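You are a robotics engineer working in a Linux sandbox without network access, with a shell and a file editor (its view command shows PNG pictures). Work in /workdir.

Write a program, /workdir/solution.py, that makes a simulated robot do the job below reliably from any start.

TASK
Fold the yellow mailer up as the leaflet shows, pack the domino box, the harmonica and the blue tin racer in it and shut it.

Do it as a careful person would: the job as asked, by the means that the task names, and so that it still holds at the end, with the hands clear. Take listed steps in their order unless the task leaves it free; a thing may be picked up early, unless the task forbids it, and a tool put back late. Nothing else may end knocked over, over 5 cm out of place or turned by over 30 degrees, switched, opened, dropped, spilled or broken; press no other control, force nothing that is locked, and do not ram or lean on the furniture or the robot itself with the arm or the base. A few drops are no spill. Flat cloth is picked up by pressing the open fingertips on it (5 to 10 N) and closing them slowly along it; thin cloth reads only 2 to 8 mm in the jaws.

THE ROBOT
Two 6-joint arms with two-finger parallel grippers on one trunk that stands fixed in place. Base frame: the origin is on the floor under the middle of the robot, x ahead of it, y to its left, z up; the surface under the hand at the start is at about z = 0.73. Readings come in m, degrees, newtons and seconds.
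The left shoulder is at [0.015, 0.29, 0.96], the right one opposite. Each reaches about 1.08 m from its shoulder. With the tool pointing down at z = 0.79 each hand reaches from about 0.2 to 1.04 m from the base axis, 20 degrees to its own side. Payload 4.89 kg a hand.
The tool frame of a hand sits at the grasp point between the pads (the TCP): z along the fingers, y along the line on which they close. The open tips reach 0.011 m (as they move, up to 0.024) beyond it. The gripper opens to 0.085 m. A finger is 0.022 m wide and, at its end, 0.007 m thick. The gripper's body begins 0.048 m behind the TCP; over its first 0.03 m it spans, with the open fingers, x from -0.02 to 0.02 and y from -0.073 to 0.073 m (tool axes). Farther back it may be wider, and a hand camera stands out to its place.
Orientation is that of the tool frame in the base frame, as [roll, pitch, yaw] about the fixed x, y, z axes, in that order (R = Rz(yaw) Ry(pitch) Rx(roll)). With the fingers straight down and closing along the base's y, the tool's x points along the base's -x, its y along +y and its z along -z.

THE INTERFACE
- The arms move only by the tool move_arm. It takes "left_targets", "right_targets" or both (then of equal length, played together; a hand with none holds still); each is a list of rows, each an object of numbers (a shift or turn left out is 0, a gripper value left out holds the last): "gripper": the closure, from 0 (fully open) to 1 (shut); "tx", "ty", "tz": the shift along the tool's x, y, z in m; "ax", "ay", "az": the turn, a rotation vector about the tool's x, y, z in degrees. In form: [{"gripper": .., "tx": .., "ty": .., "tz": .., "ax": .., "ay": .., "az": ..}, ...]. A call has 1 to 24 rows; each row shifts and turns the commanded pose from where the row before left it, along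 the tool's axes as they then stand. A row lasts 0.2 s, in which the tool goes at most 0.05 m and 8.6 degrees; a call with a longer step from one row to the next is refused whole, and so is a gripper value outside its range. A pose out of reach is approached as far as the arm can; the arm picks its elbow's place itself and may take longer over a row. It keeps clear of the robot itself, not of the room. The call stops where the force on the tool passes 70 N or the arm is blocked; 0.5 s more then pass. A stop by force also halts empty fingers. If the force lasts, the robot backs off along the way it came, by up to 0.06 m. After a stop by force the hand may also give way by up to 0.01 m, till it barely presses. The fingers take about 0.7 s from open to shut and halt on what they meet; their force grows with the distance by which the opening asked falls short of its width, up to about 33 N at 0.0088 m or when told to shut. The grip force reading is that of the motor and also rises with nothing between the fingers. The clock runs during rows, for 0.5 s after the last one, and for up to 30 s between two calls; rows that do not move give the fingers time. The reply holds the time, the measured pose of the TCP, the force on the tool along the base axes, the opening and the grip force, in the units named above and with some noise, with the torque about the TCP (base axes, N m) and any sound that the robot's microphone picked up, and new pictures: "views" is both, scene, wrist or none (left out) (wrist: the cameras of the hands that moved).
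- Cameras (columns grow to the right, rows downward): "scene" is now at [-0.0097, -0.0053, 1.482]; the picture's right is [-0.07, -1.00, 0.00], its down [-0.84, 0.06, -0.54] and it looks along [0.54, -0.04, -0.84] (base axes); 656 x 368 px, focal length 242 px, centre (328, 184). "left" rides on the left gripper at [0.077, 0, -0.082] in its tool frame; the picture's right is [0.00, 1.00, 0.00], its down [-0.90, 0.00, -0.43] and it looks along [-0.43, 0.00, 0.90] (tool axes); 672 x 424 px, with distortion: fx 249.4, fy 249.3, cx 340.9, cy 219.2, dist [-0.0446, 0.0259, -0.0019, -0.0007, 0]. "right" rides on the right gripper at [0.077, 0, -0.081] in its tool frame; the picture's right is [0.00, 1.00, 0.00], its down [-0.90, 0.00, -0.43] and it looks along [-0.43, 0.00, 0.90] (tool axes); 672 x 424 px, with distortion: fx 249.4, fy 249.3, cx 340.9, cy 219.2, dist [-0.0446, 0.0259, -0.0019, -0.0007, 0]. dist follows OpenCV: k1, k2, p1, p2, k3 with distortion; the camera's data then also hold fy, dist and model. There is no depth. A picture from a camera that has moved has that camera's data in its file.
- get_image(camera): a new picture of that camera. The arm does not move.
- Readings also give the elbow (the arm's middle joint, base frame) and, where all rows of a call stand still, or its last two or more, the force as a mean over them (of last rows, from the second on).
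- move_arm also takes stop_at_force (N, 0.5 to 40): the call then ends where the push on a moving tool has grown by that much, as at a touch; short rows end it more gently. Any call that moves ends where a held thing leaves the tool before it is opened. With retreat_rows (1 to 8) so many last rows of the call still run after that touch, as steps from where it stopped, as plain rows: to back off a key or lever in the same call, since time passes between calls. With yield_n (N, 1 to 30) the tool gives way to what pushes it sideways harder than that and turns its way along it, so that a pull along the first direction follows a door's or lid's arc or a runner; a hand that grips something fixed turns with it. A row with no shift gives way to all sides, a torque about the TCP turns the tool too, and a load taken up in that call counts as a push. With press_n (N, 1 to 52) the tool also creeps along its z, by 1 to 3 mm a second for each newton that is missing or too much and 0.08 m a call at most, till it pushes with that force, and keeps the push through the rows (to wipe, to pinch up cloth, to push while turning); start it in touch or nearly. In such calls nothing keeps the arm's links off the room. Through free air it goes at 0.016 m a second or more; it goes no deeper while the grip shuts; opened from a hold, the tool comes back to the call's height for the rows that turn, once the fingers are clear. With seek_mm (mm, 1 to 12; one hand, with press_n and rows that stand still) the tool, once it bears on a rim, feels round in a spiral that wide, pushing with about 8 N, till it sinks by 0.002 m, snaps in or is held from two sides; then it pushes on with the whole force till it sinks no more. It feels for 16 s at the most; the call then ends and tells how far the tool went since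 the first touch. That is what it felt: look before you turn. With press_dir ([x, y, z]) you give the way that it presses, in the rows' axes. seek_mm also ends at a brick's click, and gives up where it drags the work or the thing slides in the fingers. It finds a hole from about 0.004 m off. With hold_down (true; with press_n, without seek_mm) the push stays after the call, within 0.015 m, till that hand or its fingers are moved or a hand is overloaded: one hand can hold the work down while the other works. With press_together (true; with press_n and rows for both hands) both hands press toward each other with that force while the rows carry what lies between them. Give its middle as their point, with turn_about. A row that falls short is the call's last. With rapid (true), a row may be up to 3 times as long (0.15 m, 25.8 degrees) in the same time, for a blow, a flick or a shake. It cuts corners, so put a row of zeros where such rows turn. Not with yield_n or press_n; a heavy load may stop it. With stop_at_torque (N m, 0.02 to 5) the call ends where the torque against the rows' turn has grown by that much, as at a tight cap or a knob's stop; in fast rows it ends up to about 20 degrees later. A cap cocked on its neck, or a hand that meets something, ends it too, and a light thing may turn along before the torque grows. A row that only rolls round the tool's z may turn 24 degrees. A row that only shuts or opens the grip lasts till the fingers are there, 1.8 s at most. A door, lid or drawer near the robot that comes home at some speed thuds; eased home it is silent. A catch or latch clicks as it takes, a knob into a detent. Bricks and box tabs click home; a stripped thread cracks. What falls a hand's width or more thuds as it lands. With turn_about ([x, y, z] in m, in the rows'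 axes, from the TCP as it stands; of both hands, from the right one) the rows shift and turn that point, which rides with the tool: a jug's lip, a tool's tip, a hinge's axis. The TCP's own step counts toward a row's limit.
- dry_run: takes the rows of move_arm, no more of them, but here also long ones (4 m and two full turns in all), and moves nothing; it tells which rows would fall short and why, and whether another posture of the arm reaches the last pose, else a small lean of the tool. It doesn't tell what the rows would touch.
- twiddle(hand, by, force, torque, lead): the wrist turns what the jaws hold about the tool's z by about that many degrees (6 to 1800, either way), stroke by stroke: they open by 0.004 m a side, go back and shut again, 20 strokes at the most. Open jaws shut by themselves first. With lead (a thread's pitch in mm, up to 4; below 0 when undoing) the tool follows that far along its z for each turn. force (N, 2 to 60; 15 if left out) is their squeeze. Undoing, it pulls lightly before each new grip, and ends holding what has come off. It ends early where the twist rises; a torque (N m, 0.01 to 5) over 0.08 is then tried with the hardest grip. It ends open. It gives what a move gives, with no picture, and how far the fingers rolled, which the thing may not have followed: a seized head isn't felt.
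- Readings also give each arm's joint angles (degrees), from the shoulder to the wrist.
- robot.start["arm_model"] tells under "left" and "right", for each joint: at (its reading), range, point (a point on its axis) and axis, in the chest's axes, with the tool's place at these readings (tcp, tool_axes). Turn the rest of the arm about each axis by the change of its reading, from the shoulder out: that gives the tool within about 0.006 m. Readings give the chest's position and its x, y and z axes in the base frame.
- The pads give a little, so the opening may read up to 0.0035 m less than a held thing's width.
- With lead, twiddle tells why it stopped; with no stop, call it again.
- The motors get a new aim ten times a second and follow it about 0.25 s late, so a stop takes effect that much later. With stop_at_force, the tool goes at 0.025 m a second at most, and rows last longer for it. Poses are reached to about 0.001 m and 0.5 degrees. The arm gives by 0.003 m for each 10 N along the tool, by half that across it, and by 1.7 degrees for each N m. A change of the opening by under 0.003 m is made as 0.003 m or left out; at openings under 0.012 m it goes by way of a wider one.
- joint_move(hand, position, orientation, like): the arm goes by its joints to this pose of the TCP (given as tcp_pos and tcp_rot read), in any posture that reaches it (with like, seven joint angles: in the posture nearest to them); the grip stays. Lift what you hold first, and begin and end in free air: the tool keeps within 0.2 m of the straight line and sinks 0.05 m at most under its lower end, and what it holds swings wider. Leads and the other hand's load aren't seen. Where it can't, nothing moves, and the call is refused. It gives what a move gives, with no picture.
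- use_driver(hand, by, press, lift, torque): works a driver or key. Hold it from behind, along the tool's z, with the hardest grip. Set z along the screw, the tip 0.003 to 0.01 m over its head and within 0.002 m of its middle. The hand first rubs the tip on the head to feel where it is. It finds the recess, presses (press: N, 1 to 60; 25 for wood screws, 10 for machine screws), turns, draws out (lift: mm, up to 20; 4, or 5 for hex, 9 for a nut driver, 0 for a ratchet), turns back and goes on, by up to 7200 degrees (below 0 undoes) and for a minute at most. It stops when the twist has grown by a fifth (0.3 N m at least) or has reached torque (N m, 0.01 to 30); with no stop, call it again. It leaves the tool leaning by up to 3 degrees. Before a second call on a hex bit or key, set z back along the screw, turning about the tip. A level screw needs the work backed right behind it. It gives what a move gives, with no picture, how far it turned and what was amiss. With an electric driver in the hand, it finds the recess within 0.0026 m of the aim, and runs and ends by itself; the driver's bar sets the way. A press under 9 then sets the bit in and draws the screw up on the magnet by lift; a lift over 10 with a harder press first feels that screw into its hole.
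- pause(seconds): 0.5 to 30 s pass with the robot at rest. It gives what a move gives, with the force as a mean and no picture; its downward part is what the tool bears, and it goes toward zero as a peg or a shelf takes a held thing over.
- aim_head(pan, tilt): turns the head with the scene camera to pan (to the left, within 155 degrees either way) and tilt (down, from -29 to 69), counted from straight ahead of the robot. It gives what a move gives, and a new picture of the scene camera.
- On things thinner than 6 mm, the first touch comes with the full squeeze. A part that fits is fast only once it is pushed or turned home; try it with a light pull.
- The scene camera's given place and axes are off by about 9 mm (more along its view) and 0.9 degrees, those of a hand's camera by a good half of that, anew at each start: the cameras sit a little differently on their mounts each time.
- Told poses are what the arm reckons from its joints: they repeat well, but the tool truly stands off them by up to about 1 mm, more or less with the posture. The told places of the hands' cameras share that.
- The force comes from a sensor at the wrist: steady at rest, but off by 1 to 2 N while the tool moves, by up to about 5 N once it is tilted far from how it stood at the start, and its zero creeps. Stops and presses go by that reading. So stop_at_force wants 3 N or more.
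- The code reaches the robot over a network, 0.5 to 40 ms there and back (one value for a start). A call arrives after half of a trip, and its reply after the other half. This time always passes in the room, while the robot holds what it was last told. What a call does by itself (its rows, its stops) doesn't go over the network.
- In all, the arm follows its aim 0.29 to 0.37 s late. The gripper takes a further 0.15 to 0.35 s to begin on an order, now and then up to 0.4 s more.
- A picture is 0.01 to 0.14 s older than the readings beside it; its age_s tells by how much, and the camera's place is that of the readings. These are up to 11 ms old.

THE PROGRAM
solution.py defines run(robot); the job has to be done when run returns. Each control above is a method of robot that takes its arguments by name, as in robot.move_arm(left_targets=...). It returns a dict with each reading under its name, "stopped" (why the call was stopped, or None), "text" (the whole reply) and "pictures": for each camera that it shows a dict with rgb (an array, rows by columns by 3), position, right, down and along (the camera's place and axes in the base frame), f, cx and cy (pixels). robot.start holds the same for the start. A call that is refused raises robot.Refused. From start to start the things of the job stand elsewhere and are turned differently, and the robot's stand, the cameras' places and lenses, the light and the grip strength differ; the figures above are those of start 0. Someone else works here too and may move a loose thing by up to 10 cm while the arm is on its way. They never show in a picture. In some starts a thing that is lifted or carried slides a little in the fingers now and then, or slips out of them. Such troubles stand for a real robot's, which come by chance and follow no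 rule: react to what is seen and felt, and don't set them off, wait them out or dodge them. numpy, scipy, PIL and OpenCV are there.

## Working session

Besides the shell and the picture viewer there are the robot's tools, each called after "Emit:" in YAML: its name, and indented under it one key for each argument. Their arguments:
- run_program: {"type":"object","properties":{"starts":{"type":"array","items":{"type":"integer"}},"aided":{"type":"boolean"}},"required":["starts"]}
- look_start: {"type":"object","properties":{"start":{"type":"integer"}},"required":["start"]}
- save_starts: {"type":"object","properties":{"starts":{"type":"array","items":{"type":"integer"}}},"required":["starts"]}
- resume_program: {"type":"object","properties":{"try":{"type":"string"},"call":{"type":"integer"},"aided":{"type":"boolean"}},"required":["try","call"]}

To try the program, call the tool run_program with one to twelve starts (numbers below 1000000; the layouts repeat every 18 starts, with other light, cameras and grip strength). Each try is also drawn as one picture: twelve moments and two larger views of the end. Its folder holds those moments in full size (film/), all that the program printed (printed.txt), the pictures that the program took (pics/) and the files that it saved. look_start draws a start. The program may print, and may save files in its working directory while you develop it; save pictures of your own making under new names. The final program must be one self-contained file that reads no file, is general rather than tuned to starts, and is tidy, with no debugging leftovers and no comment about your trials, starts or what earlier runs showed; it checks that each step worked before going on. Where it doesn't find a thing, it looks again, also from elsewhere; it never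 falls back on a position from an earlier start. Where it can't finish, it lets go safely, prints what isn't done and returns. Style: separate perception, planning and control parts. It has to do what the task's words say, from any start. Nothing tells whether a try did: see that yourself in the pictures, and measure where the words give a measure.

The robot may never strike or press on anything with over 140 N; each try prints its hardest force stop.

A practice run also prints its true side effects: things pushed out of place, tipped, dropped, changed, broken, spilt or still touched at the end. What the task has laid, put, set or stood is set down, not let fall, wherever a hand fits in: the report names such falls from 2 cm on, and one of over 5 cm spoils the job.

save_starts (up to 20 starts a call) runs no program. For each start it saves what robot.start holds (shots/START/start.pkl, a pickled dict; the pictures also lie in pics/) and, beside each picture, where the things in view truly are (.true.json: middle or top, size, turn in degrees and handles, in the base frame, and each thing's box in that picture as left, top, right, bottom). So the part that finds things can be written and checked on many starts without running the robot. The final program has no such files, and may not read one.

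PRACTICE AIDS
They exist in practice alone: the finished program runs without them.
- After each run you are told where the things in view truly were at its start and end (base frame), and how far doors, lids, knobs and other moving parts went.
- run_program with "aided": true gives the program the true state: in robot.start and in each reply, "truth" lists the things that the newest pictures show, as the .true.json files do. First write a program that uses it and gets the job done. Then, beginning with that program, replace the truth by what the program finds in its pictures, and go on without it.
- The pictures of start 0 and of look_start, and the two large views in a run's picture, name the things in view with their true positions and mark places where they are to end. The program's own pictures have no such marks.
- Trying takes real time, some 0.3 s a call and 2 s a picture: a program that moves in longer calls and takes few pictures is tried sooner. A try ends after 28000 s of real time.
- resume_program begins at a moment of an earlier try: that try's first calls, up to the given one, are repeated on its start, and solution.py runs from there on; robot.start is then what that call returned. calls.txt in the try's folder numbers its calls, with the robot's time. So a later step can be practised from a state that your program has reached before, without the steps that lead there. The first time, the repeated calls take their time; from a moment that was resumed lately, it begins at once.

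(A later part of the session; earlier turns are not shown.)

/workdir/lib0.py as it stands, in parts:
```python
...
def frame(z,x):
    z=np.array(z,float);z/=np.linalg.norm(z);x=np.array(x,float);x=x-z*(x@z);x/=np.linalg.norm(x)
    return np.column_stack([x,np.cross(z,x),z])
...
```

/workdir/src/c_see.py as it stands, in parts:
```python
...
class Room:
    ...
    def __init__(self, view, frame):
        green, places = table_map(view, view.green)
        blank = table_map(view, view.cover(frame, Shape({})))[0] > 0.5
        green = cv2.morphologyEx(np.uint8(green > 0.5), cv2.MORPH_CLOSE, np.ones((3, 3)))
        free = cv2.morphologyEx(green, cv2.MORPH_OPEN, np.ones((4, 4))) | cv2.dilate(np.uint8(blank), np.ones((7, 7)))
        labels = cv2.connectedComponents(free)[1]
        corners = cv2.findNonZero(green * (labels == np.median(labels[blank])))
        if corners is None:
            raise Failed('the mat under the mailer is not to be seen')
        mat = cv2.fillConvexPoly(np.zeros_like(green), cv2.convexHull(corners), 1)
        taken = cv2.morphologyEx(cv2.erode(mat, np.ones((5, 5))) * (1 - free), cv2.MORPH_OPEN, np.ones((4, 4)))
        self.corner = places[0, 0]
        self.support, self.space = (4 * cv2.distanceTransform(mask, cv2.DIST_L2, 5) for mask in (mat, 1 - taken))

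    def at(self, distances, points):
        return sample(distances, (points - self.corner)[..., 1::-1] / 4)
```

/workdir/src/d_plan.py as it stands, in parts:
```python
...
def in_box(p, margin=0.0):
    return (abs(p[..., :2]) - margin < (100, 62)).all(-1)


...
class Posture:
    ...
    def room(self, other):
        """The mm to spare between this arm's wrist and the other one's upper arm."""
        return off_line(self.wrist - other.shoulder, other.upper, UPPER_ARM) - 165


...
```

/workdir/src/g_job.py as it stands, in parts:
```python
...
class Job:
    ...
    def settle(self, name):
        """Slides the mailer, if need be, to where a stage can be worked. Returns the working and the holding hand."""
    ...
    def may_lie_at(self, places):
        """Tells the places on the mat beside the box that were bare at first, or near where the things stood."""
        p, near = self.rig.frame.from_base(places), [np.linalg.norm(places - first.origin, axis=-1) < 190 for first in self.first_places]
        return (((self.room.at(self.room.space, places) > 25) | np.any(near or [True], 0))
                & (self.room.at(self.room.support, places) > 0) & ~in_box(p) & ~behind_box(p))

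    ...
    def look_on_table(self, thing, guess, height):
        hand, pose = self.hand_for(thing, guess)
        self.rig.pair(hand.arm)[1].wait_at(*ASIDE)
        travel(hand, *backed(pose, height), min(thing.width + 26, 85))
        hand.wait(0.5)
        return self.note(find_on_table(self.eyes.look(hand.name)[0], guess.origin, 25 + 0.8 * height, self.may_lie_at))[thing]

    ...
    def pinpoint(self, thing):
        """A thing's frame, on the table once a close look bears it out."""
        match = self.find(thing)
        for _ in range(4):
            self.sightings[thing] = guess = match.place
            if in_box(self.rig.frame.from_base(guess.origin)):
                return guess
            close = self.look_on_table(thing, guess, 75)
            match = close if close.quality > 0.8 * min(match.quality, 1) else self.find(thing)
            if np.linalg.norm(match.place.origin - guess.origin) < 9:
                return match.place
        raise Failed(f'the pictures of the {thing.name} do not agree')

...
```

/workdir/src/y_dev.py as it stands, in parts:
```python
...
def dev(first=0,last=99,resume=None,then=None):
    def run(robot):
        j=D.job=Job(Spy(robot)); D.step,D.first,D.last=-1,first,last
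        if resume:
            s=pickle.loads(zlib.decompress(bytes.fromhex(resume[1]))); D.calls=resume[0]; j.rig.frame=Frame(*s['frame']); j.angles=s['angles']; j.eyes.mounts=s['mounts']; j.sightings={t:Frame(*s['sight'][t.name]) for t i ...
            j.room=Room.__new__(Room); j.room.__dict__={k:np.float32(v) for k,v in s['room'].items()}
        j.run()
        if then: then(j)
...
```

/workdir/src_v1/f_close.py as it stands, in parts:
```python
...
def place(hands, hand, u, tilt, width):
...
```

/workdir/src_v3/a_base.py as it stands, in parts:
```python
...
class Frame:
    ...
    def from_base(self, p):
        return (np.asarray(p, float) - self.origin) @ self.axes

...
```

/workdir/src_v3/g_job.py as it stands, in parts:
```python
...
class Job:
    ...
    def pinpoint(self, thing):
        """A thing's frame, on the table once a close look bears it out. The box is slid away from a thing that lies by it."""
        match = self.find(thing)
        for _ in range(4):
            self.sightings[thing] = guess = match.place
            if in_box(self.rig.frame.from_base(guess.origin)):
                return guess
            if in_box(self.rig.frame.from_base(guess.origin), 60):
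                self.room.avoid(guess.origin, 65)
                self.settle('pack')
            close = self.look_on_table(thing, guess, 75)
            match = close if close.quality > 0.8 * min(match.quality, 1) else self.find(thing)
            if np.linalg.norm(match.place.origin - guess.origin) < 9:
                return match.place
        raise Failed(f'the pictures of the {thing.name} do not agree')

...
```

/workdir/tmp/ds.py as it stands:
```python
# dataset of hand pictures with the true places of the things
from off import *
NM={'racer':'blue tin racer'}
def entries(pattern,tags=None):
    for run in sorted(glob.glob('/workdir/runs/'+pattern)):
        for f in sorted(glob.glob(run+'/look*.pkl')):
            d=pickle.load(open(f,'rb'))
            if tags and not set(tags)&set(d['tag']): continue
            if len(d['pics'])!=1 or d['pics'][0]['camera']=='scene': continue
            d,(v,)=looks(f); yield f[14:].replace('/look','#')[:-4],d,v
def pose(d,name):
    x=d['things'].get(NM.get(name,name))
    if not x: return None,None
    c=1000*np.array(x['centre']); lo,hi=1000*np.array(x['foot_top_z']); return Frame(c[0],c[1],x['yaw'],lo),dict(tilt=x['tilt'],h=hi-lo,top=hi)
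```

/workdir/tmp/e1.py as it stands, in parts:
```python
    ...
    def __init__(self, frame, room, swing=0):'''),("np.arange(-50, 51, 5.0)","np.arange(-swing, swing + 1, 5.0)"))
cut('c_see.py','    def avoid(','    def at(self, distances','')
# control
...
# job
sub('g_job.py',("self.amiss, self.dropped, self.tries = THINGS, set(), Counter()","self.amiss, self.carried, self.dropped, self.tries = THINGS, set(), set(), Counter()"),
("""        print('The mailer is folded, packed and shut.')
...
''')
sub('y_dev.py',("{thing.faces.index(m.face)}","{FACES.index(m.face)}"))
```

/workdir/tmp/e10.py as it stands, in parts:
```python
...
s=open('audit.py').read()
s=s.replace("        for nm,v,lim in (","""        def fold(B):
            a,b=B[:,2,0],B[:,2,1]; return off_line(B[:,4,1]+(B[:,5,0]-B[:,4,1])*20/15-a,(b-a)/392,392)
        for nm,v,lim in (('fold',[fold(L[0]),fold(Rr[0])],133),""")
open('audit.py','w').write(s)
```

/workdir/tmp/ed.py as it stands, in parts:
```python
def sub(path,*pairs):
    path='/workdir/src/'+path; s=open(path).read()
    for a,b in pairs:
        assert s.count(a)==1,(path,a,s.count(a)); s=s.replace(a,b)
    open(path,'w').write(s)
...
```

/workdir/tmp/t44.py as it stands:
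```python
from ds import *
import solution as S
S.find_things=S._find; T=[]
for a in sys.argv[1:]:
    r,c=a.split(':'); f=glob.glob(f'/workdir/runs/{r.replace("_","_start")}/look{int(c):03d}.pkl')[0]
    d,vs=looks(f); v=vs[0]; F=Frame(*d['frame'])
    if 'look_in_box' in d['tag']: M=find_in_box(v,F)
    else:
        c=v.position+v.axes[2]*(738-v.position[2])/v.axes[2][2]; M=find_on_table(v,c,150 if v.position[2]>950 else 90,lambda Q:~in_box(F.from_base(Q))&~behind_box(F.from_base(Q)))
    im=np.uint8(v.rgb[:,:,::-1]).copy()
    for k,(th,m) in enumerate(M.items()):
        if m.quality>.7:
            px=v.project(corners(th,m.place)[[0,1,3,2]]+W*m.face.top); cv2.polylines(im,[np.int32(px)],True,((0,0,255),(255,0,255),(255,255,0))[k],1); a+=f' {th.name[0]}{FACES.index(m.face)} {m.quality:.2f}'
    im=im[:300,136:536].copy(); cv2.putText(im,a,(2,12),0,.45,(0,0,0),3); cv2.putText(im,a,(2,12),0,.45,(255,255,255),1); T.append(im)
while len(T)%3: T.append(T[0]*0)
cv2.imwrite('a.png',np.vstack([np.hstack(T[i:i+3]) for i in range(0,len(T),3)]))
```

Emit:
run_program:
  starts: [113,114,115,116,117,118]
  aided: true

```text
start 113: the program ran to its end; ended at 1150 s after 703 calls; force stops 1, the hardest at 70 N; side effects: harmonica was dropped, not set down; harmonica was let fall 10 cm into its place; picture: runs/065_start113/film.png
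truly, at the start (base frame, m): yellow mailer middle [0.408, 0.246, 0.731], turned -53.0 degrees; domino box middle [0.51, -0.055, 0.748], turned -177.0 degrees; yellow mailer inside top [0.412, 0.249, 0.733], turned -53.0 degrees; harmonica middle [0.511, -0.225, 0.748], turned -176.0 degrees; blue tin racer middle [0.51, -0.145, 0.748], turned 174.0 degrees; posting board middle [0.51, -0.125, 0.734], turned -180.0 degrees; yellow mailer right lid wing middle [0.628, 0.266, 0.731], turned to 0.0 degrees (shut 90.0, open 0.0); yellow mailer lid middle [0.557, 0.358, 0.731], turned to -0.0 degrees (shut 90.0, open 0.0); yellow mailer tuck flap middle [0.628, 0.412, 0.731], turned to -0.0 degrees (shut 90.0, open 0.0); yellow mailer right back ear middle [0.559, 0.2, 0.731], turned to 0.0 degrees (shut 90.0, open 0.0); mailer leaflet middle [0.879, 0.247, 0.863], turned -82.0 degrees; yellow mailer back wall middle [0.484, 0.303, 0.731], turned to -0.0 degrees (shut 90.0, open 0.0); yellow mailer right inner wall middle [0.533, 0.081, 0.731], turned to 0.0 degrees (shut 90.0, open 0.0); yellow mailer left lid wing middle [0.488, 0.452, 0.731], turned to 0.0 degrees (shut 90.0, open 0.0); yellow mailer right outer wall middle [0.49, 0.138, 0.731], turned to 0.0 degrees (shut 90.0, open 0.0); yellow mailer right wall top middle [0.512, 0.109, 0.731], turned to 0.0 degrees (shut 90.0, open 0.0)
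truly, at the end (base frame, m): yellow mailer middle [0.453, 0.335, 0.731], turned -75.0 degrees; domino box middle [0.458, 0.335, 0.743], turned -165.0 degrees; yellow mailer inside top [0.457, 0.336, 0.733], turned -75.0 degrees; harmonica middle [0.489, 0.215, 0.744], turned -165.0 degrees; blue tin racer middle [0.472, 0.279, 0.743], turned 6.0 degrees; yellow mailer lid middle [0.554, 0.361, 0.839], turned to -43.5 degrees (shut 90.0, open 0.0); yellow mailer tuck flap middle [0.612, 0.376, 0.905], turned to 4.5 degrees (shut 90.0, open 0.0); yellow mailer back wall middle [0.513, 0.35, 0.764], turned to 89.3 degrees (shut 90.0, open 0.0); yellow mailer right lid wing middle [0.584, 0.249, 0.84], turned to -1.2 degrees (shut 90.0, open 0.0); yellow mailer left lid wing middle [0.525, 0.474, 0.84], turned to 0.3 degrees (shut 90.0, open 0.0); yellow mailer right wall top middle [0.478, 0.238, 0.797], turned to 88.4 degrees (shut 90.0, open 0.0); yellow mailer left wall top middle [0.428, 0.432, 0.797], turned to 90.0 degrees (shut 90.0, open 0.0); yellow mailer right back ear middle [0.511, 0.247, 0.763], turned to 89.5 degrees (shut 90.0, open 0.0); yellow mailer right inner wall middle [0.477, 0.242, 0.765], turned to 90.9 degrees (shut 90.0, open 0.0); yellow mailer left inner wall middle [0.429, 0.428, 0.765], turned to 89.4 degrees (shut 90.0, open 0.0); yellow mailer front wall middle [0.393, 0.319, 0.764], turned to 89.4 degrees (shut 90.0, open 0.0)
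truly, parts that move: yellow mailer right lid wing turns from 90 (shut) to 0 (open) degrees: 0 at the start, -3.5 to 0.5 on the way, -1.2 at the end; yellow mailer lid turns from 90 (shut) to 0 (open) degrees: -0 at the start, -82.5 to 6.5 on the way, -43.5 at the end; yellow mailer tuck flap turns from 90 (shut) to 0 (open) degrees: -0 at the start, -31.7 to 90.4 on the way, 4.5 at the end; yellow mailer right back ear turns from 90 (shut) to 0 (open) degrees: 0 at the start, -73 to 154 on the way, 89.5 at the end; yellow mailer back wall turns from 90 (shut) to 0 (open) degrees: -0 at the start, -0.1 to 159.5 on the way, 89.3 at the end; yellow mailer right inner wall turns from 90 (shut) to 0 (open) degrees: 0 at the start, 0 to 137.3 on the way, 90.9 at the end; yellow mailer left lid wing turns from 90 (shut) to 0 (open) degrees: 0 at the start, 0 to 0.5 on the way, 0.3 at the end; yellow mailer right outer wall turns from 90 (shut) to 0 (open) degrees: 0 at the start, -1.7 to 90.5 on the way, 89.6 at the end
packing: emulated
packing: the fingers did not shut on it
packing: the fingers did not shut on it
packing: emulated
packing: emulated
packing: the thing slipped from the fingers
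packing: the pictures of the racer do not agree
packing: the pictures of the racer do not agree
packing: the fingers did not shut on it
packing: the fingers did not shut on it
packing: the thing slipped from the fingers
packing: the fingers did not shut on it
packing: the fingers did not shut on it
packing: the fingers did not shut on it
Not done: packing, the right wing, the left wing, the tuck flap, shutting the lid
Not packed: harmonica

start 114: the program ran to its end; ended at 900 s after 512 calls; force stops 0; side effects: none; picture: runs/065_start114/film.png
truly, at the start (base frame, m): yellow mailer middle [0.455, 0.099, 0.731], turned -93.0 degrees; domino box middle [0.377, -0.25, 0.748], turned -103.0 degrees; yellow mailer inside top [0.459, 0.099, 0.733], turned -93.0 degrees; harmonica middle [0.541, -0.297, 0.748], turned -102.0 degrees; blue tin racer middle [0.464, -0.275, 0.748], turned -112.0 degrees; posting board middle [0.445, -0.27, 0.734], turned -106.0 degrees; yellow mailer left back ear middle [0.554, 0.222, 0.731], turned to 0.0 degrees (shut 90.0, open 0.0); yellow mailer left lid wing middle [0.648, 0.206, 0.731], turned to 0.0 degrees (shut 90.0, open 0.0); yellow mailer back wall middle [0.549, 0.094, 0.731], turned to -0.0 degrees (shut 90.0, open 0.0); yellow mailer lid middle [0.641, 0.09, 0.731], turned to -0.0 degrees (shut 90.0, open 0.0); yellow mailer left outer wall middle [0.462, 0.235, 0.731], turned to 0.0 degrees (shut 90.0, open 0.0); yellow mailer right inner wall middle [0.445, -0.108, 0.731], turned to 0.0 degrees (shut 90.0, open 0.0); yellow mailer left wall top middle [0.464, 0.271, 0.731], turned to 0.0 degrees (shut 90.0, open 0.0); yellow mailer left inner wall middle [0.465, 0.306, 0.731], turned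 to 0.0 degrees (shut 90.0, open 0.0); yellow mailer tuck flap middle [0.73, 0.085, 0.731], turned to -0.0 degrees (shut 90.0, open 0.0); yellow mailer right wall top middle [0.446, -0.072, 0.731], turned to 0.0 degrees (shut 90.0, open 0.0)
truly, at the end (base frame, m): yellow mailer right wall top middle [0.454, 0.008, 0.797], turned to 89.6 degrees (shut 90.0, open 0.0); yellow mailer left wall top middle [0.469, 0.208, 0.797], turned to 88.7 degrees (shut 90.0, open 0.0); yellow mailer right lid wing middle [0.455, 0.016, 0.771], turned to 89.1 degrees (shut 90.0, open 0.0); yellow mailer right outer wall middle [0.454, 0.005, 0.764], turned to 89.6 degrees (shut 90.0, open 0.0); yellow mailer left lid wing middle [0.469, 0.2, 0.771], turned to 89.1 degrees (shut 90.0, open 0.0); yellow mailer left outer wall middle [0.469, 0.211, 0.764], turned to 89.6 degrees (shut 90.0, open 0.0); yellow mailer right inner wall middle [0.454, 0.012, 0.765], turned to 89.8 degrees (shut 90.0, open 0.0); yellow mailer left inner wall middle [0.469, 0.204, 0.765], turned to 90.6 degrees (shut 90.0, open 0.0); yellow mailer lid middle [0.462, 0.108, 0.795], turned to 90.4 degrees (shut 90.0, open 0.0); yellow mailer back wall middle [0.522, 0.103, 0.764], turned to 90.9 degrees (shut 90.0, open 0.0); yellow mailer tuck flap middle [0.403, 0.112, 0.765], turned to 89.2 degrees (shut 90.0, open 0.0); yellow mailer front wall middle [0.4, 0.112, 0.764], turned to 89.4 degrees (shut 90.0, open 0.0); posting board middle [0.445, -0.271, 0.734], turned -106.0 degrees; mailer leaflet middle [0.918, 0.119, 0.863], turned -105.0 degrees
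truly, parts that move: yellow mailer left back ear turns from 90 (shut) to 0 (open) degrees: 0 at the start, -73 to 154.5 on the way, 89.6 at the end; yellow mailer left lid wing turns from 90 (shut) to 0 (open) degrees: 0 at the start, 0 to 147 on the way, 89.1 at the end; yellow mailer back wall turns from 90 (shut) to 0 (open) degrees: -0 at the start, -0.1 to 159.5 on the way, 90.9 at the end; yellow mailer lid turns from 90 (shut) to 0 (open) degrees: -0 at the start, -82.3 to 90.4 on the way, 90.4 at the end; yellow mailer left outer wall turns from 90 (shut) to 0 (open) degrees: 0 at the start, -0.1 to 90.4 on the way, 89.6 at the end; yellow mailer right inner wall turns from 90 (shut) to 0 (open) degrees: 0 at the start, 0 to 138.9 on the way, 89.8 at the end; yellow mailer left wall top turns from 90 (shut) to 0 (open) degrees: 0 at the start, -3 to 90.8 on the way, 88.7 at the end; yellow mailer left inner wall turns from 90 (shut) to 0 (open) degrees: 0 at the start, 0 to 127 on the way, 90.6 at the end
packing: emulated
packing: emulated
packing: emulated
packing: emulated
The mailer is folded, packed and shut.

start 115: the program ran to its end; ended at 979 s after 552 calls; force stops 0; side effects: none; picture: runs/065_start115/film.png
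truly, at the start (base frame, m): yellow mailer middle [0.416, 0.045, 0.731], turned -75.0 degrees; domino box middle [0.602, -0.31, 0.748], turned 106.0 degrees; yellow mailer inside top [0.419, 0.046, 0.733], turned -75.0 degrees; harmonica middle [0.436, -0.349, 0.748], turned 107.0 degrees; blue tin racer middle [0.514, -0.33, 0.748], turned 97.0 degrees; yellow mailer right lid wing middle [0.627, -0.017, 0.731], turned to 0.0 degrees (shut 90.0, open 0.0); yellow mailer lid middle [0.595, 0.094, 0.731], turned to -0.0 degrees (shut 90.0, open 0.0); posting board middle [0.533, -0.326, 0.734], turned 103.0 degrees; yellow mailer tuck flap middle [0.681, 0.118, 0.731], turned to -0.0 degrees (shut 90.0, open 0.0); yellow mailer right back ear middle [0.539, -0.053, 0.731], turned to 0.0 degrees (shut 90.0, open 0.0); yellow mailer back wall middle [0.506, 0.07, 0.731], turned to -0.0 degrees (shut 90.0, open 0.0); mailer leaflet middle [0.9, 0.098, 0.863], turned -86.0 degrees; yellow mailer left lid wing middle [0.565, 0.207, 0.731], turned to 0.0 degrees (shut 90.0, open 0.0); yellow mailer right outer wall middle [0.451, -0.086, 0.731], turned to 0.0 degrees (shut 90.0, open 0.0); yellow mailer left back ear middle [0.471, 0.193, 0.731], turned to 0.0 degrees (shut 90.0, open 0.0); yellow mailer right wall top middle [0.461, -0.12, 0.731], turned to 0.0 degrees (shut 90.0, open 0.0)
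truly, at the end (base frame, m): yellow mailer left wall top middle [0.443, 0.152, 0.796], turned to 90.5 degrees (shut 90.0, open 0.0); yellow mailer right wall top middle [0.442, -0.048, 0.797], turned to 89.0 degrees (shut 90.0, open 0.0); yellow mailer left lid wing middle [0.443, 0.144, 0.77], turned to 89.1 degrees (shut 90.0, open 0.0); yellow mailer left outer wall middle [0.443, 0.155, 0.764], turned to 89.6 degrees (shut 90.0, open 0.0); yellow mailer right lid wing middle [0.442, -0.041, 0.77], turned to 89.1 degrees (shut 90.0, open 0.0); yellow mailer right outer wall middle [0.442, -0.052, 0.764], turned to 89.6 degrees (shut 90.0, open 0.0); yellow mailer left inner wall middle [0.443, 0.148, 0.764], turned to 88.8 degrees (shut 90.0, open 0.0); yellow mailer right inner wall middle [0.442, -0.045, 0.765], turned to 90.4 degrees (shut 90.0, open 0.0); yellow mailer right front ear middle [0.407, -0.048, 0.763], turned to 89.5 degrees (shut 90.0, open 0.0); yellow mailer lid middle [0.443, 0.052, 0.795], turned to 90.7 degrees (shut 90.0, open 0.0); yellow mailer back wall middle [0.503, 0.051, 0.764], turned to 91.0 degrees (shut 90.0, open 0.0); yellow mailer tuck flap middle [0.383, 0.052, 0.764], turned to 88.9 degrees (shut 90.0, open 0.0); yellow mailer front wall middle [0.38, 0.052, 0.764], turned to 89.3 degrees (shut 90.0, open 0.0); posting board middle [0.537, -0.322, 0.734], turned 103.0 degrees; mailer leaflet middle [0.9, 0.098, 0.863], turned -86.0 degrees
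truly, parts that move: yellow mailer right lid wing turns from 90 (shut) to 0 (open) degrees: 0 at the start, -3.1 to 146.7 on the way, 89.1 at the end; yellow mailer lid turns from 90 (shut) to 0 (open) degrees: -0 at the start, -81.5 to 90.7 on the way, 90.7 at the end; yellow mailer tuck flap turns from 90 (shut) to 0 (open) degrees: -0 at the start, -31.1 to 105.3 on the way, 88.9 at the end; yellow mailer right back ear turns from 90 (shut) to 0 (open) degrees: 0 at the start, -73.4 to 153.8 on the way, 89.6 at the end; yellow mailer back wall turns from 90 (shut) to 0 (open) degrees: -0 at the start, -0.1 to 159.6 on the way, 91 at the end; yellow mailer left lid wing turns from 90 (shut) to 0 (open) degrees: 0 at the start, 0 to 147 on the way, 89.1 at the end; yellow mailer right outer wall turns from 90 (shut) to 0 (open) degrees: 0 at the start, -1.4 to 90.5 on the way, 89.6 at the end; yellow mailer left back ear turns from 90 (shut) to 0 (open) degrees: 0 at the start, -73.4 to 153.5 on the way, 89.6 at the end
packing: emulated
packing: the fingers did not shut on it
packing: emulated
packing: emulated
packing: emulated
The mailer is folded, packed and shut.

start 116: the program ran to its end; ended at 814 s after 426 calls; force stops 0; side effects: none; picture: runs/065_start116/film.png
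truly, at the start (base frame, m): yellow mailer middle [0.422, 0.094, 0.731], turned -80.0 degrees; domino box middle [0.51, -0.279, 0.748], turned -71.0 degrees; yellow mailer inside top [0.426, 0.094, 0.733], turned -80.0 degrees; harmonica middle [0.674, -0.232, 0.748], turned -70.0 degrees; blue tin racer middle [0.597, -0.254, 0.748], turned -80.0 degrees; yellow mailer lid middle [0.606, 0.125, 0.731], turned to -0.0 degrees (shut 90.0, open 0.0); posting board middle [0.578, -0.26, 0.734], turned -74.0 degrees; yellow mailer tuck flap middle [0.693, 0.14, 0.731], turned to -0.0 degrees (shut 90.0, open 0.0); yellow mailer back wall middle [0.515, 0.109, 0.731], turned to -0.0 degrees (shut 90.0, open 0.0); yellow mailer right lid wing middle [0.626, 0.01, 0.731], turned to 0.0 degrees (shut 90.0, open 0.0); yellow mailer left lid wing middle [0.587, 0.239, 0.731], turned to 0.0 degrees (shut 90.0, open 0.0); yellow mailer right back ear middle [0.535, -0.017, 0.731], turned to 0.0 degrees (shut 90.0, open 0.0); yellow mailer left back ear middle [0.492, 0.235, 0.731], turned to 0.0 degrees (shut 90.0, open 0.0); yellow mailer right outer wall middle [0.445, -0.04, 0.731], turned to 0.0 degrees (shut 90.0, open 0.0); yellow mailer left outer wall middle [0.399, 0.228, 0.731], turned to 0.0 degrees (shut 90.0, open 0.0); mailer leaflet middle [0.932, 0.069, 0.863], turned -78.0 degrees
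truly, at the end (base frame, m): yellow mailer right wall top middle [0.438, 0.001, 0.797], turned to 90.2 degrees (shut 90.0, open 0.0); yellow mailer left wall top middle [0.441, 0.202, 0.797], turned to 89.6 degrees (shut 90.0, open 0.0); yellow mailer right lid wing middle [0.439, 0.009, 0.771], turned to 89.1 degrees (shut 90.0, open 0.0); yellow mailer right outer wall middle [0.438, -0.002, 0.764], turned to 89.6 degrees (shut 90.0, open 0.0); yellow mailer left lid wing middle [0.441, 0.194, 0.771], turned to 89.1 degrees (shut 90.0, open 0.0); yellow mailer left outer wall middle [0.441, 0.205, 0.764], turned to 89.6 degrees (shut 90.0, open 0.0); yellow mailer right inner wall middle [0.438, 0.005, 0.764], turned to 89.2 degrees (shut 90.0, open 0.0); yellow mailer left inner wall middle [0.441, 0.198, 0.765], turned to 89.8 degrees (shut 90.0, open 0.0); yellow mailer lid middle [0.44, 0.101, 0.795], turned to 90.4 degrees (shut 90.0, open 0.0); yellow mailer back wall middle [0.501, 0.101, 0.764], turned to 90.9 degrees (shut 90.0, open 0.0); yellow mailer tuck flap middle [0.381, 0.102, 0.764], turned to 89.2 degrees (shut 90.0, open 0.0); yellow mailer front wall middle [0.378, 0.102, 0.764], turned to 89.4 degrees (shut 90.0, open 0.0); posting board middle [0.578, -0.26, 0.734], turned -74.0 degrees
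truly, parts that move: yellow mailer lid turns from 90 (shut) to 0 (open) degrees: -0 at the start, -83.1 to 90.4 on the way, 90.4 at the end; yellow mailer tuck flap turns from 90 (shut) to 0 (open) degrees: -0 at the start, -31.3 to 108.4 on the way, 89.2 at the end; yellow mailer back wall turns from 90 (shut) to 0 (open) degrees: -0 at the start, -0.1 to 159.6 on the way, 90.9 at the end; yellow mailer right lid wing turns from 90 (shut) to 0 (open) degrees: 0 at the start, -4.1 to 146.8 on the way, 89.1 at the end; yellow mailer left lid wing turns from 90 (shut) to 0 (open) degrees: 0 at the start, 0 to 147.5 on the way, 89.1 at the end; yellow mailer right back ear turns from 90 (shut) to 0 (open) degrees: 0 at the start, -73.6 to 154.4 on the way, 89.6 at the end; yellow mailer left back ear turns from 90 (shut) to 0 (open) degrees: 0 at the start, -73.6 to 154.4 on the way, 89.6 at the end; yellow mailer right outer wall turns from 90 (shut) to 0 (open) degrees: 0 at the start, -0.2 to 90.5 on the way, 89.6 at the end
The mailer is folded, packed and shut.

start 117: the program ran to its end; ended at 920 s after 499 calls; force stops 0; side effects: none; picture: runs/065_start117/film.png
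truly, at the start (base frame, m): yellow mailer middle [0.359, 0.112, 0.731], turned -83.0 degrees; domino box middle [0.455, -0.272, 0.748], turned 101.0 degrees; yellow mailer inside top [0.363, 0.112, 0.733], turned -83.0 degrees; harmonica middle [0.287, -0.295, 0.748], turned 102.0 degrees; blue tin racer middle [0.366, -0.284, 0.748], turned 92.0 degrees; yellow mailer lid middle [0.544, 0.133, 0.731], turned to -0.0 degrees (shut 90.0, open 0.0); posting board middle [0.386, -0.281, 0.734], turned 98.0 degrees; yellow mailer tuck flap middle [0.632, 0.143, 0.731], turned to -0.0 degrees (shut 90.0, open 0.0); yellow mailer back wall middle [0.452, 0.123, 0.731], turned to -0.0 degrees (shut 90.0, open 0.0); yellow mailer left lid wing middle [0.531, 0.249, 0.731], turned to 0.0 degrees (shut 90.0, open 0.0); yellow mailer right lid wing middle [0.558, 0.018, 0.731], turned to 0.0 degrees (shut 90.0, open 0.0); yellow mailer left back ear middle [0.436, 0.249, 0.731], turned to 0.0 degrees (shut 90.0, open 0.0); yellow mailer right back ear middle [0.465, -0.004, 0.731], turned to 0.0 degrees (shut 90.0, open 0.0); yellow mailer left outer wall middle [0.343, 0.247, 0.731], turned to 0.0 degrees (shut 90.0, open 0.0); yellow mailer right outer wall middle [0.374, -0.023, 0.731], turned to 0.0 degrees (shut 90.0, open 0.0); yellow mailer left wall top middle [0.339, 0.282, 0.731], turned to 0.0 degrees (shut 90.0, open 0.0)
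truly, at the end (base frame, m): yellow mailer right wall top middle [0.37, 0.01, 0.797], turned to 90.2 degrees (shut 90.0, open 0.0); yellow mailer left wall top middle [0.403, 0.208, 0.797], turned to 89.8 degrees (shut 90.0, open 0.0); yellow mailer right lid wing middle [0.371, 0.018, 0.771], turned to 89.1 degrees (shut 90.0, open 0.0); yellow mailer left lid wing middle [0.401, 0.2, 0.771], turned to 89.0 degrees (shut 90.0, open 0.0); yellow mailer right outer wall middle [0.369, 0.007, 0.764], turned to 89.6 degrees (shut 90.0, open 0.0); yellow mailer left outer wall middle [0.403, 0.211, 0.764], turned to 89.6 degrees (shut 90.0, open 0.0); yellow mailer right inner wall middle [0.371, 0.014, 0.764], turned to 89.1 degrees (shut 90.0, open 0.0); yellow mailer left inner wall middle [0.402, 0.204, 0.765], turned to 89.6 degrees (shut 90.0, open 0.0); yellow mailer right front ear middle [0.336, 0.016, 0.763], turned to 89.6 degrees (shut 90.0, open 0.0); yellow mailer lid middle [0.387, 0.109, 0.795], turned to 90.0 degrees (shut 90.0, open 0.0); yellow mailer back wall middle [0.446, 0.099, 0.764], turned to 90.9 degrees (shut 90.0, open 0.0); yellow mailer tuck flap middle [0.328, 0.119, 0.765], turned to 89.6 degrees (shut 90.0, open 0.0); yellow mailer front wall middle [0.325, 0.119, 0.764], turned to 89.4 degrees (shut 90.0, open 0.0); posting board middle [0.386, -0.281, 0.734], turned 98.0 degrees
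truly, parts that move: yellow mailer lid turns from 90 (shut) to 0 (open) degrees: -0 at the start, -81.4 to 90 on the way, 90 at the end; yellow mailer tuck flap turns from 90 (shut) to 0 (open) degrees: -0 at the start, -32.2 to 107.6 on the way, 89.6 at the end; yellow mailer back wall turns from 90 (shut) to 0 (open) degrees: -0 at the start, -0.1 to 158.9 on the way, 90.9 at the end; yellow mailer left lid wing turns from 90 (shut) to 0 (open) degrees: 0 at the start, 0 to 146.6 on the way, 89 at the end; yellow mailer right lid wing turns from 90 (shut) to 0 (open) degrees: 0 at the start, -3.5 to 147.2 on the way, 89.1 at the end; yellow mailer left back ear turns from 90 (shut) to 0 (open) degrees: 0 at the start, -71.2 to 155 on the way, 89.6 at the end; yellow mailer right back ear turns from 90 (shut) to 0 (open) degrees: 0 at the start, -71.2 to 154 on the way, 89.6 at the end; yellow mailer left outer wall turns from 90 (shut) to 0 (open) degrees: 0 at the start, -0.1 to 90.4 on the way, 89.6 at the end
packing: emulated
packing: emulated
The mailer is folded, packed and shut.

start 118: the program ran to its end; ended at 868 s after 441 calls; force stops 0; side effects: none; picture: runs/065_start118/film.png
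truly, at the start (base frame, m): yellow mailer middle [0.393, 0.2, 0.731], turned -102.0 degrees; domino box middle [0.54, -0.156, 0.748], turned -90.0 degrees; yellow mailer inside top [0.397, 0.199, 0.733], turned -102.0 degrees; harmonica middle [0.709, -0.164, 0.748], turned -89.0 degrees; blue tin racer middle [0.63, -0.16, 0.748], turned -99.0 degrees; posting board middle [0.61, -0.159, 0.734], turned -93.0 degrees; yellow mailer left lid wing middle [0.599, 0.276, 0.731], turned to 0.0 degrees (shut 90.0, open 0.0); yellow mailer tuck flap middle [0.662, 0.144, 0.731], turned to -0.0 degrees (shut 90.0, open 0.0); yellow mailer lid middle [0.575, 0.162, 0.731], turned to -0.0 degrees (shut 90.0, open 0.0); yellow mailer left back ear middle [0.509, 0.306, 0.731], turned to 0.0 degrees (shut 90.0, open 0.0); yellow mailer back wall middle [0.485, 0.181, 0.731], turned to -0.0 degrees (shut 90.0, open 0.0); mailer leaflet middle [0.928, 0.193, 0.863], turned -100.0 degrees; yellow mailer left outer wall middle [0.42, 0.333, 0.731], turned to 0.0 degrees (shut 90.0, open 0.0); yellow mailer right lid wing middle [0.553, 0.048, 0.731], turned to 0.0 degrees (shut 90.0, open 0.0); yellow mailer left wall top middle [0.427, 0.368, 0.731], turned to 0.0 degrees (shut 90.0, open 0.0); yellow mailer left inner wall middle [0.435, 0.402, 0.731], turned to 0.0 degrees (shut 90.0, open 0.0)
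truly, at the end (base frame, m): yellow mailer right wall top middle [0.443, 0.096, 0.797], turned to 89.8 degrees (shut 90.0, open 0.0); yellow mailer left wall top middle [0.482, 0.293, 0.797], turned to 90.0 degrees (shut 90.0, open 0.0); yellow mailer right lid wing middle [0.445, 0.104, 0.771], turned to 89.0 degrees (shut 90.0, open 0.0); yellow mailer left lid wing middle [0.48, 0.285, 0.772], turned to 89.0 degrees (shut 90.0, open 0.0); yellow mailer right outer wall middle [0.443, 0.093, 0.764], turned to 89.6 degrees (shut 90.0, open 0.0); yellow mailer left outer wall middle [0.482, 0.296, 0.764], turned to 89.6 degrees (shut 90.0, open 0.0); yellow mailer right inner wall middle [0.444, 0.1, 0.765], turned to 89.6 degrees (shut 90.0, open 0.0); yellow mailer left inner wall middle [0.481, 0.289, 0.765], turned to 89.4 degrees (shut 90.0, open 0.0); yellow mailer lid middle [0.463, 0.194, 0.796], turned to 89.9 degrees (shut 90.0, open 0.0); yellow mailer back wall middle [0.522, 0.183, 0.764], turned to 90.9 degrees (shut 90.0, open 0.0); yellow mailer tuck flap middle [0.405, 0.206, 0.766], turned to 89.8 degrees (shut 90.0, open 0.0); yellow mailer front wall middle [0.402, 0.206, 0.764], turned to 89.5 degrees (shut 90.0, open 0.0); posting board middle [0.61, -0.159, 0.734], turned -93.0 degrees; mailer leaflet middle [0.928, 0.193, 0.863], turned -100.0 degrees
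truly, parts that move: yellow mailer left lid wing turns from 90 (shut) to 0 (open) degrees: 0 at the start, 0 to 148.2 on the way, 89 at the end; yellow mailer tuck flap turns from 90 (shut) to 0 (open) degrees: -0 at the start, -31.9 to 107.9 on the way, 89.8 at the end; yellow mailer lid turns from 90 (shut) to 0 (open) degrees: -0 at the start, -83.1 to 89.9 on the way, 89.9 at the end; yellow mailer left back ear turns from 90 (shut) to 0 (open) degrees: 0 at the start, -72.8 to 152.3 on the way, 89.6 at the end; yellow mailer back wall turns from 90 (shut) to 0 (open) degrees: -0 at the start, -0.1 to 159.4 on the way, 90.9 at the end; yellow mailer left outer wall turns from 90 (shut) to 0 (open) degrees: 0 at the start, 0 to 90.4 on the way, 89.6 at the end; yellow mailer right lid wing turns from 90 (shut) to 0 (open) degrees: 0 at the start, -3.7 to 146.7 on the way, 89 at the end; yellow mailer left wall top turns from 90 (shut) to 0 (open) degrees: 0 at the start, -3 to 91.9 on the way, 90 at the end
The mailer is folded, packed and shut.
```

```bash
cd /workdir; sed -n '/== step 8/,$p' runs/065_start113/log.txt | grep -E "^(==|FAILED|=- .*see|#[0-9]+ (pick|lower|stow).*(stopped|w[0-9.]+/[1-3][0-9]))" | sed -E 's/ e \[[^]]*\] [0-9.]+ F/ F/; s/ +/ /g; s/the commanded.*//' | cut -c1-150 | head -90
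```

```text
== step 8 packing #272
=- #277 see r90 
=- #281 see r161 d0 q1.4 (361,-61,76) e0,1 | h4 q1.3 (524,-113,76) e1,2 | r1 q2.0 (447,-89,66) e-0,1
=- #284 see r85 d0 q1.5 (361,-61,76) e0,1 | r1 q1.6 (440,-100,62) e13,-1
#288 pick 587 r [361.2 -61.6 10.6] F [-0. -0. -0.] w50.0/35 
#289 pick 588 r [361.2 -61.9 64.9] F [ 1. -0. -1.] w50.0/35 
#294 stow 593 r [ 1.1 3.5 94. ] F [ 1. -0. -1.] w50.0/36 
#295 lower 598 r [1.2 3.9 5.5] F [-0. -0. 2.] w50.0/36 stopped in row 20 (right hand): the force on the tool changed by as mu 
=- #301 see r90 d0 q1.5 (1,4,88) e1,0
=- #305 see r161 h4 q1.3 (523,-113,76) e0,1 | r1 q1.9 (448,-89,68) e1,2
=- #308 see r85 h4 q1.3 (524,-114,76) e1,2 | r1 q1.9 (448,-90,68) e2,2
#312 pick 622 r [ 523.6 -113.6 13.7] F [-0. 0. 1.] w28.1/36 
#313 pick 623 r [ 523.7 -113.8 68.5] F [ 0. 0. -0.] w28.1/36 
FAILED emulated slip harmonica [182. -8. 112.] -35
FAILED #317 packing emulated
=- #325 see r90 d0 q1.5 (6,5,90) e-1,-0
=- #330 see r161 h5 q1.5 (124,-7,88) e3,4 t90
=- #334 see r85 h5 q1.4 (126,-11,88) e7,6 t90
#337 pick 657 r [125.4 -6.8 16.8] F [1. 0. 2.] w39.9/1 stopped in row 15 (right hand): the force on the tool changed by as mu 
#339 pick 660 r [127.5 -6.4 26.1] F [ 2. -1. 13.] w0.0/29 
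FAILED #339 packing the fingers did not shut on it
=- #346 see r90 d0 q1.5 (6,4,-90) e-1,1
=- #350 see r161 h5 q1.6 (130,-8,88) e5,6 t90
=- #354 see r85 h5 q1.5 (130,-10,88) e7,6 t90
#357 pick 683 r [129.2 -5.6 16.2] F [0. 0. 2.] w40.8/0 stopped in row 14 (right hand): the force on the tool changed by as mu 
#359 pick 685 r [131.1 -5.3 26.6] F [ 1. -2. 15.] w0.0/27 
FAILED #359 packing the fingers did not shut on it
=- #367 see r90 d0 q1.5 (5,4,-89) e0,-0
=- #372 see r161 r1 q2.0 (473,-71,69) e1,1
=- #375 see r85 r1 q2.0 (472,-71,69) e2,0
#379 pick 713 r [471.5 -71.1 13.4] F [ 0. -0. -0.] w24.0/36 
#380 pick 714 r [471.6 -71.6 68. ] F [-0. -0. -1.] w24.0/36 
FAILED emulated slip racer [331. -36. 95.] 35
FAILED #384 packing emulated
=- #392 see r90 d0 q1.5 (5,4,-89) e0,0
=- #396 see r161 r1 q2.3 (327,-37,-55) e0,-0 t172
=- #399 see r85 r1 q2.4 (328,-38,-57) e-1,-0 t172
#403 pick 749 r [326.4 -34.5 7.5] F [ 1. -0. 6.] w24.0/36 
#404 pick 750 r [326.4 -34.9 60.4] F [-0. 0. -1.] w24.0/36 
FAILED emulated slip racer [245. -15. 104.] 0
FAILED #407 packing emulated
=- #415 see r90 d0 q1.5 (5,5,-89) e-0,0
=- #419 see r161 h5 q1.5 (132,-5,89) e3,8 t90 | r1 q2.2 (217,-8,73) e1,3 t172
=- #422 see r85 h5 q1.6 (131,-8,89) e6,6 t90 | r1 q2.0 (217,-0,69) e-7,0 t172
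=- #425 see r85 h5 q0.5 (130,14,87) e-16,6 t90 | r1 q2.0 (214,-11,71) e4,1 t172
=- #428 see r85 h5 q1.5 (130,-8,89) e6,6 t90 | r1 q2.1 (213,-11,71) e4,0 t172
#432 pick 786 r [214.2 -7.3 5.8] F [ 0. -0. 0.] w24.0/36 
#433 pick 787 r [214.7 -7.7 60. ] F [-0. 0. 0.] w0.0/29 stopped in row 3 (right hand): the held thing left the tool; the comma 
FAILED #433 packing the thing slipped from the fingers
=- #441 see r90 d0 q1.5 (5,4,89) e0,-0
=- #445 see r161 h5 q1.5 (129,-5,89) e3,4 t90 | r1 q2.1 (230,-15,69) e2,1 t172
=- #448 see r85 r1 q1.9 (233,-6,67) e-7,0 t172
=- #451 see r85 r1 q2.1 (229,-17,69) e4,1 t172
=- #454 see r85 r1 q2.0 (233,-7,71) e-6,1 t172
=- #457 see r85 r1 q1.9 (229,-17,69) e4,1 t172
FAILED #457 packing the pictures of the racer do not agree
=- #466 see r90 d0 q1.5 (5,4,-89) e0,0
=- #470 see r161 h5 q1.4 (129,-6,89) e4,5 t90 | r1 q1.9 (228,-15,71) e3,-0 t172
=- #473 see r85 r1 q2.0 (233,-7,67) e-7,1 t172
=- #476 see r85 r1 q2.0 (229,-18,69) e4,2 t172
=- #479 see r85 r1 q2.0 (233,-6,67) e-8,1 t172
=- #482 see r85 r1 q2.1 (229,-16,69) e3,1 t172
FAILED #482 packing the pictures of the racer do not agree
=- #491 see r90 d0 q1.5 (5,5,-89) e-0,0
=- #495 see r161 h5 q1.4 (130,-6,89) e3,6 t90 | r1 q2.1 (229,-15,71) e2,1 t172
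=- #500 see r90 d0 q1.5 (5,4,-89) e0,0
=- #504 see r161 
=- #508 see s560 r1 q0.7 (227,-27,61) e14,2 t172
=- #513 see r85 h5 q1.5 (131,-9,89) e6,7 t90
#516 pick 888 r [131.3 -3.5 16.9] F [1. 0. 1.] w39.9/0 stopped in row 15 (right hand): the force on the tool changed by as mu 
#518 pick 891 r [133. -2.6 26.7] F [ 2. -1. 15.] w0.0/26 
FAILED #518 packing the fingers did not shut on it
=- #526 see r90 d0 q1.5 (5,4,-89) e0,-1
=- #530 see r161 h5 q1.5 (130,-4,89) e4,7 t90 | r1 q2.1 (231,-15,69) e2,2 t172
=- #534 see r85 h5 q1.6 (130,-7,89) e6,7 t90
#537 pick 917 r [129.4 -1.7 16.5] F [0. 0. 2.] w40.5/0 stopped in row 15 (right hand): the force on the tool changed by as mu 
#539 pick 921 r [131.3 -0.7 26.8] F [ 1. -0. 15.] w0.0/27 
FAILED #539 packing the fingers did not shut on it
=- #546 see r90 d0 q1.5 (5,4,89) e-1,-1
=- #550 see r161 h5 q1.6 (129,-5,89) e5,5 t90 | r1 q1.9 (234,-16,69) e3,2 t172
=- #555 see r90 d0 q1.5 (5,4,89) e-0,-1
=- #559 see r161 
=- #563 see s560 h5 q0.9 (125,-10,89) e11,1 t90 | r1 q0.7 (231,-26,63) e14,2 t172
=- #567 see r85 r1 q2.1 (236,-7,67) e-5,1 t172
=- #570 see r85 r1 q1.6 (238,-3,71) e-10,1 t172
#574 pick 971 r [238.4 1.2 6.2] F [ 0. -0. 0.] w36.0/36 
#575 pick 973 r [238.6 1.1 61.1] F [ 1. -0. -1.] w36.0/36 
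FAILED #576 packing the thing slipped from the fingers
=- #584 see r90 d0 q1.5 (5,4,89) e-0,-1
=- #588 see r161 h5 q1.5 (128,-4,89) e4,4 t90 | r1 q2.1 (280,39,-53) e-4,5 t172
```

```bash
cd /workdir/tmp; python3 - <<'P'
from ed import *
sub('c_see.py',("""        self.support, self.space = (4 * cv2.distanceTransform(mask, cv2.DIST_L2, 5) for mask in (mat, 1 - taken))

""","""        self.support, self.bare = (4 * cv2.distanceTransform(mask, cv2.DIST_L2, 5) for mask in (mat, 1 - taken))
        self.space = self.bare

    def avoid(self, point, radius):
        \"\"\"Keeps the mailer out of what lies within a radius of a point.\"\"\"
        cells = np.moveaxis(np.indices(self.bare.shape), 0, -1)
        self.space = np.clip(np.linalg.norm(4 * cells - (point - self.corner)[:2], axis=-1) - radius, 0, self.bare)

"""))
sub('g_job.py',("self.room.at(self.room.space, places) > 25","self.room.at(self.room.bare, places) > 25"),
('''once a close look bears it out."""''','''once a close look bears it out. The box is slid away from a thing that lies by it."""'''),
("""            close = self.look_on_table(thing, guess, 75)
""","""            if in_box(self.rig.frame.from_base(guess.origin), thing.grip / 2 + 35):
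                self.room.avoid(guess.origin, 70)
                self.settle('pack')
            close = self.look_on_table(thing, guess, 75)
"""),
("if np.linalg.norm(match.place.origin - guess.origin) < 9:","if (abs(guess.from_base(match.place.origin)) < (16, 9, 9)).all():"))
sub('y_dev.py',("j.room.__dict__={k:np.float32(v) for k,v in s['room'].items()}","j.room.__dict__={k:np.float32(v) for k,v in {'bare':s['room']['space'],**s['room']}.items()}"))
P
cd ..; for s in 114 115 117; do W=130 ./lg.sh 065_start$s | sed -n '/== step 8/,/== step 9/p' | grep -E "FAILED|==" | tr '\n' ';' | sed 's/FAILED//g; s/packing//g; s/  */ /g'; echo; done; grep -B6 "did not shut" runs/065_start115/log.txt | grep -E "^(#|=)" | cut -c1-150; grep -h "see s560" runs/065*/log.txt | grep "#1[0-9] " | cut -c1-150; grep -h "settle" runs/065_start118/log.txt | cut -c1-100
```

```text
== step 8 #240; emulated slip harmonica [383. 96. 73.] 0; #288 emulated; emulated slip harmonica [357. 86. 71.] 0; #312 emulated; emulated slip racer [362. 22. 74.] 0; #360 emulated; emulated slip racer [299. 3. 92.] -35; #384 emulated;== step 9 the right wing #418;
== step 8 #268; emulated slip domino box [313. 100. 82.] 0; #288 emulated; #308 the fingers did not shut on it; emulated slip domino box [293. 96. 66.] 0; #332 emulated; emulated slip harmonica [340. -12. 83.] -35; #379 emulated; emulated slip harmonica [244. -12. 104.] 0; #402 emulated;== step 9 the right wing #458;
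== step 8 #257; emulated slip domino box [344. 103. 73.] 0; #280 emulated; emulated slip harmonica [353. -25. 83.] 0; #327 emulated;== step 9 the right wing #405;
#304 travel     580 r [315.7 102.3  73.4] e [0.8 1.2 0.5] 0.2 F [0. 0. 1.] w76.0/0   
#305 pick       582 r [315.7 102.3  73.4] e [0.8 1.2 0.5] 0.2 F [0. 0. 0.] w62.0/0   
#306 pick       586 r [314.7 101.1  17.6] e [0. 0. 0.] 0.0 F [-0. -0.  2.] w62.0/0  stopped in row 14 (right hand): the force on the tool changed by a
#307 pick       586 r [314.7 101.2  23.3] e [ 0.1  0.1 -0.2] 0.1 F [ 1. -0. -0.] w62.0/0   
#308 pick       588 r [314.2 101.9  27.1] e [-0.4  0.8  3.6] 0.1 F [ 0. -1.  9.] w0.0/25   
=- #15 see s560 d0 q1.2 (302,-101,59) e0,0 | h4 q0.7 (435,-207,61) e6,-0 | r1 q1.8 (368,-163,47) e10,1
=- #15 see s560 d0 q1.3 (354,-61,-9) e0,-1 | h4 q0.9 (386,103,-15) e-6,-4 | r1 q1.7 (373,23,-15) e0,-5
=- #15 see s560 d0 q1.0 (390,86,5) e2,1 | h4 q0.9 (381,-91,5) e7,8 | r1 q1.8 (381,-8,-7) e7,6
=- #15 see s560 d0 q1.3 (383,24,10) e0,0 | r1 q1.9 (369,110,2) e-4,-3
=- #15 see s560 d0 q1.2 (392,53,6) e0,0 | h4 q1.3 (393,-125,4) e4,7 | r1 q1.8 (384,-40,-0) e9,4
=- #15 see s560 d0 q1.2 (318,214,12) e-2,-3 | h4 q0.6 (292,378,24) e-2,-6 | r1 q1.5 (306,297,10) e0,-9
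== #27 settle at 471,209,-101 moved 15.9 err [ 1.1 -0.2] 0.1 bare 0 cpu 0.1 
== #354 settle at 461,193,-101 moved 0.7 err [1.8 0.7] 0.3 bare 0 cpu 0.1 
```

```bash
cd /workdir; grep -B16 "did not shut" runs/065_start115/log.txt | grep -E "^(=)" | cut -c1-150; grep -E "^#(1[6-9]|2[0-6]) " runs/065_start118/log.txt | cut -c1-110;  grep "^=- #15 survey" runs/065_start118/log.txt | head -1; cd tmp; python3 t44.py 065_115:300 065_115:303 065_113:334
```

```text
=- #296 is_packed at 441,45,-89 moved 0.3 err [0.6 0.9] 0.4 bare 0 cpu 0.1 
=- #296 see r90 
=- #300 see r161 d0 q1.5 (312,98,41) e2,2 | h4 q1.3 (390,-13,17) e5,2 | r1 q1.9 (373,67,5) e3,1
=- #303 see r85 d0 q1.5 (312,98,41) e1,2 | r1 q1.5 (359,65,9) e17,2
#16 retire     38 r [-651.2  213.8  250.9] e [ 0.  -0.4  0.9] 0.5 F [-0. -1.  0.] w0.0/21   
#17 tow        41 l [ 0.2 -3.8  1.7] e [0.2 0.7 0.1] 0.3 F [ 0. -1. -0.] w84.8/0   
#18 bear       43 l [-0.3 -4.3 -6.3] e [-0.3  0.2  4.1] 0.3 F [-1. -4. 14.] w85.6/2 tab 241.6,0.9  
#19 bear       44 l [-0.  -4.3 -6.5] e [-0.   0.2  5.3] 0.2 F [ 0. -5. 20.] w85.6/2 tab 241.6,0.9  
#20 tow        48 l [36.5 77.9 -8.6] e [ 0.5 -1.6  3.2] 0.2 F [-2. -4.  9.] w88.0/3   
#22 tow        50 l [36.  79.6 88.1] e [-0.   0.1 -0.1] 0.3 F [ 0. -0. -1.] w84.8/0   
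#23 wait_at    52 l [185.1  40.1 185. ] e [0.1 0.1 0. ] 0.2 F [-0.  0. -0.] w0.0/21   
#24 wait_at    56 r [184.9  40.3 184.2] e [-0.1  0.3 -0.8] 0.2 F [-0.  1. -1.] w0.0/22   
=- #15 survey at 392,201,-102 moved 0.0 err [1.  0.7] -0.3 bare 0 cpu 0.1 
```

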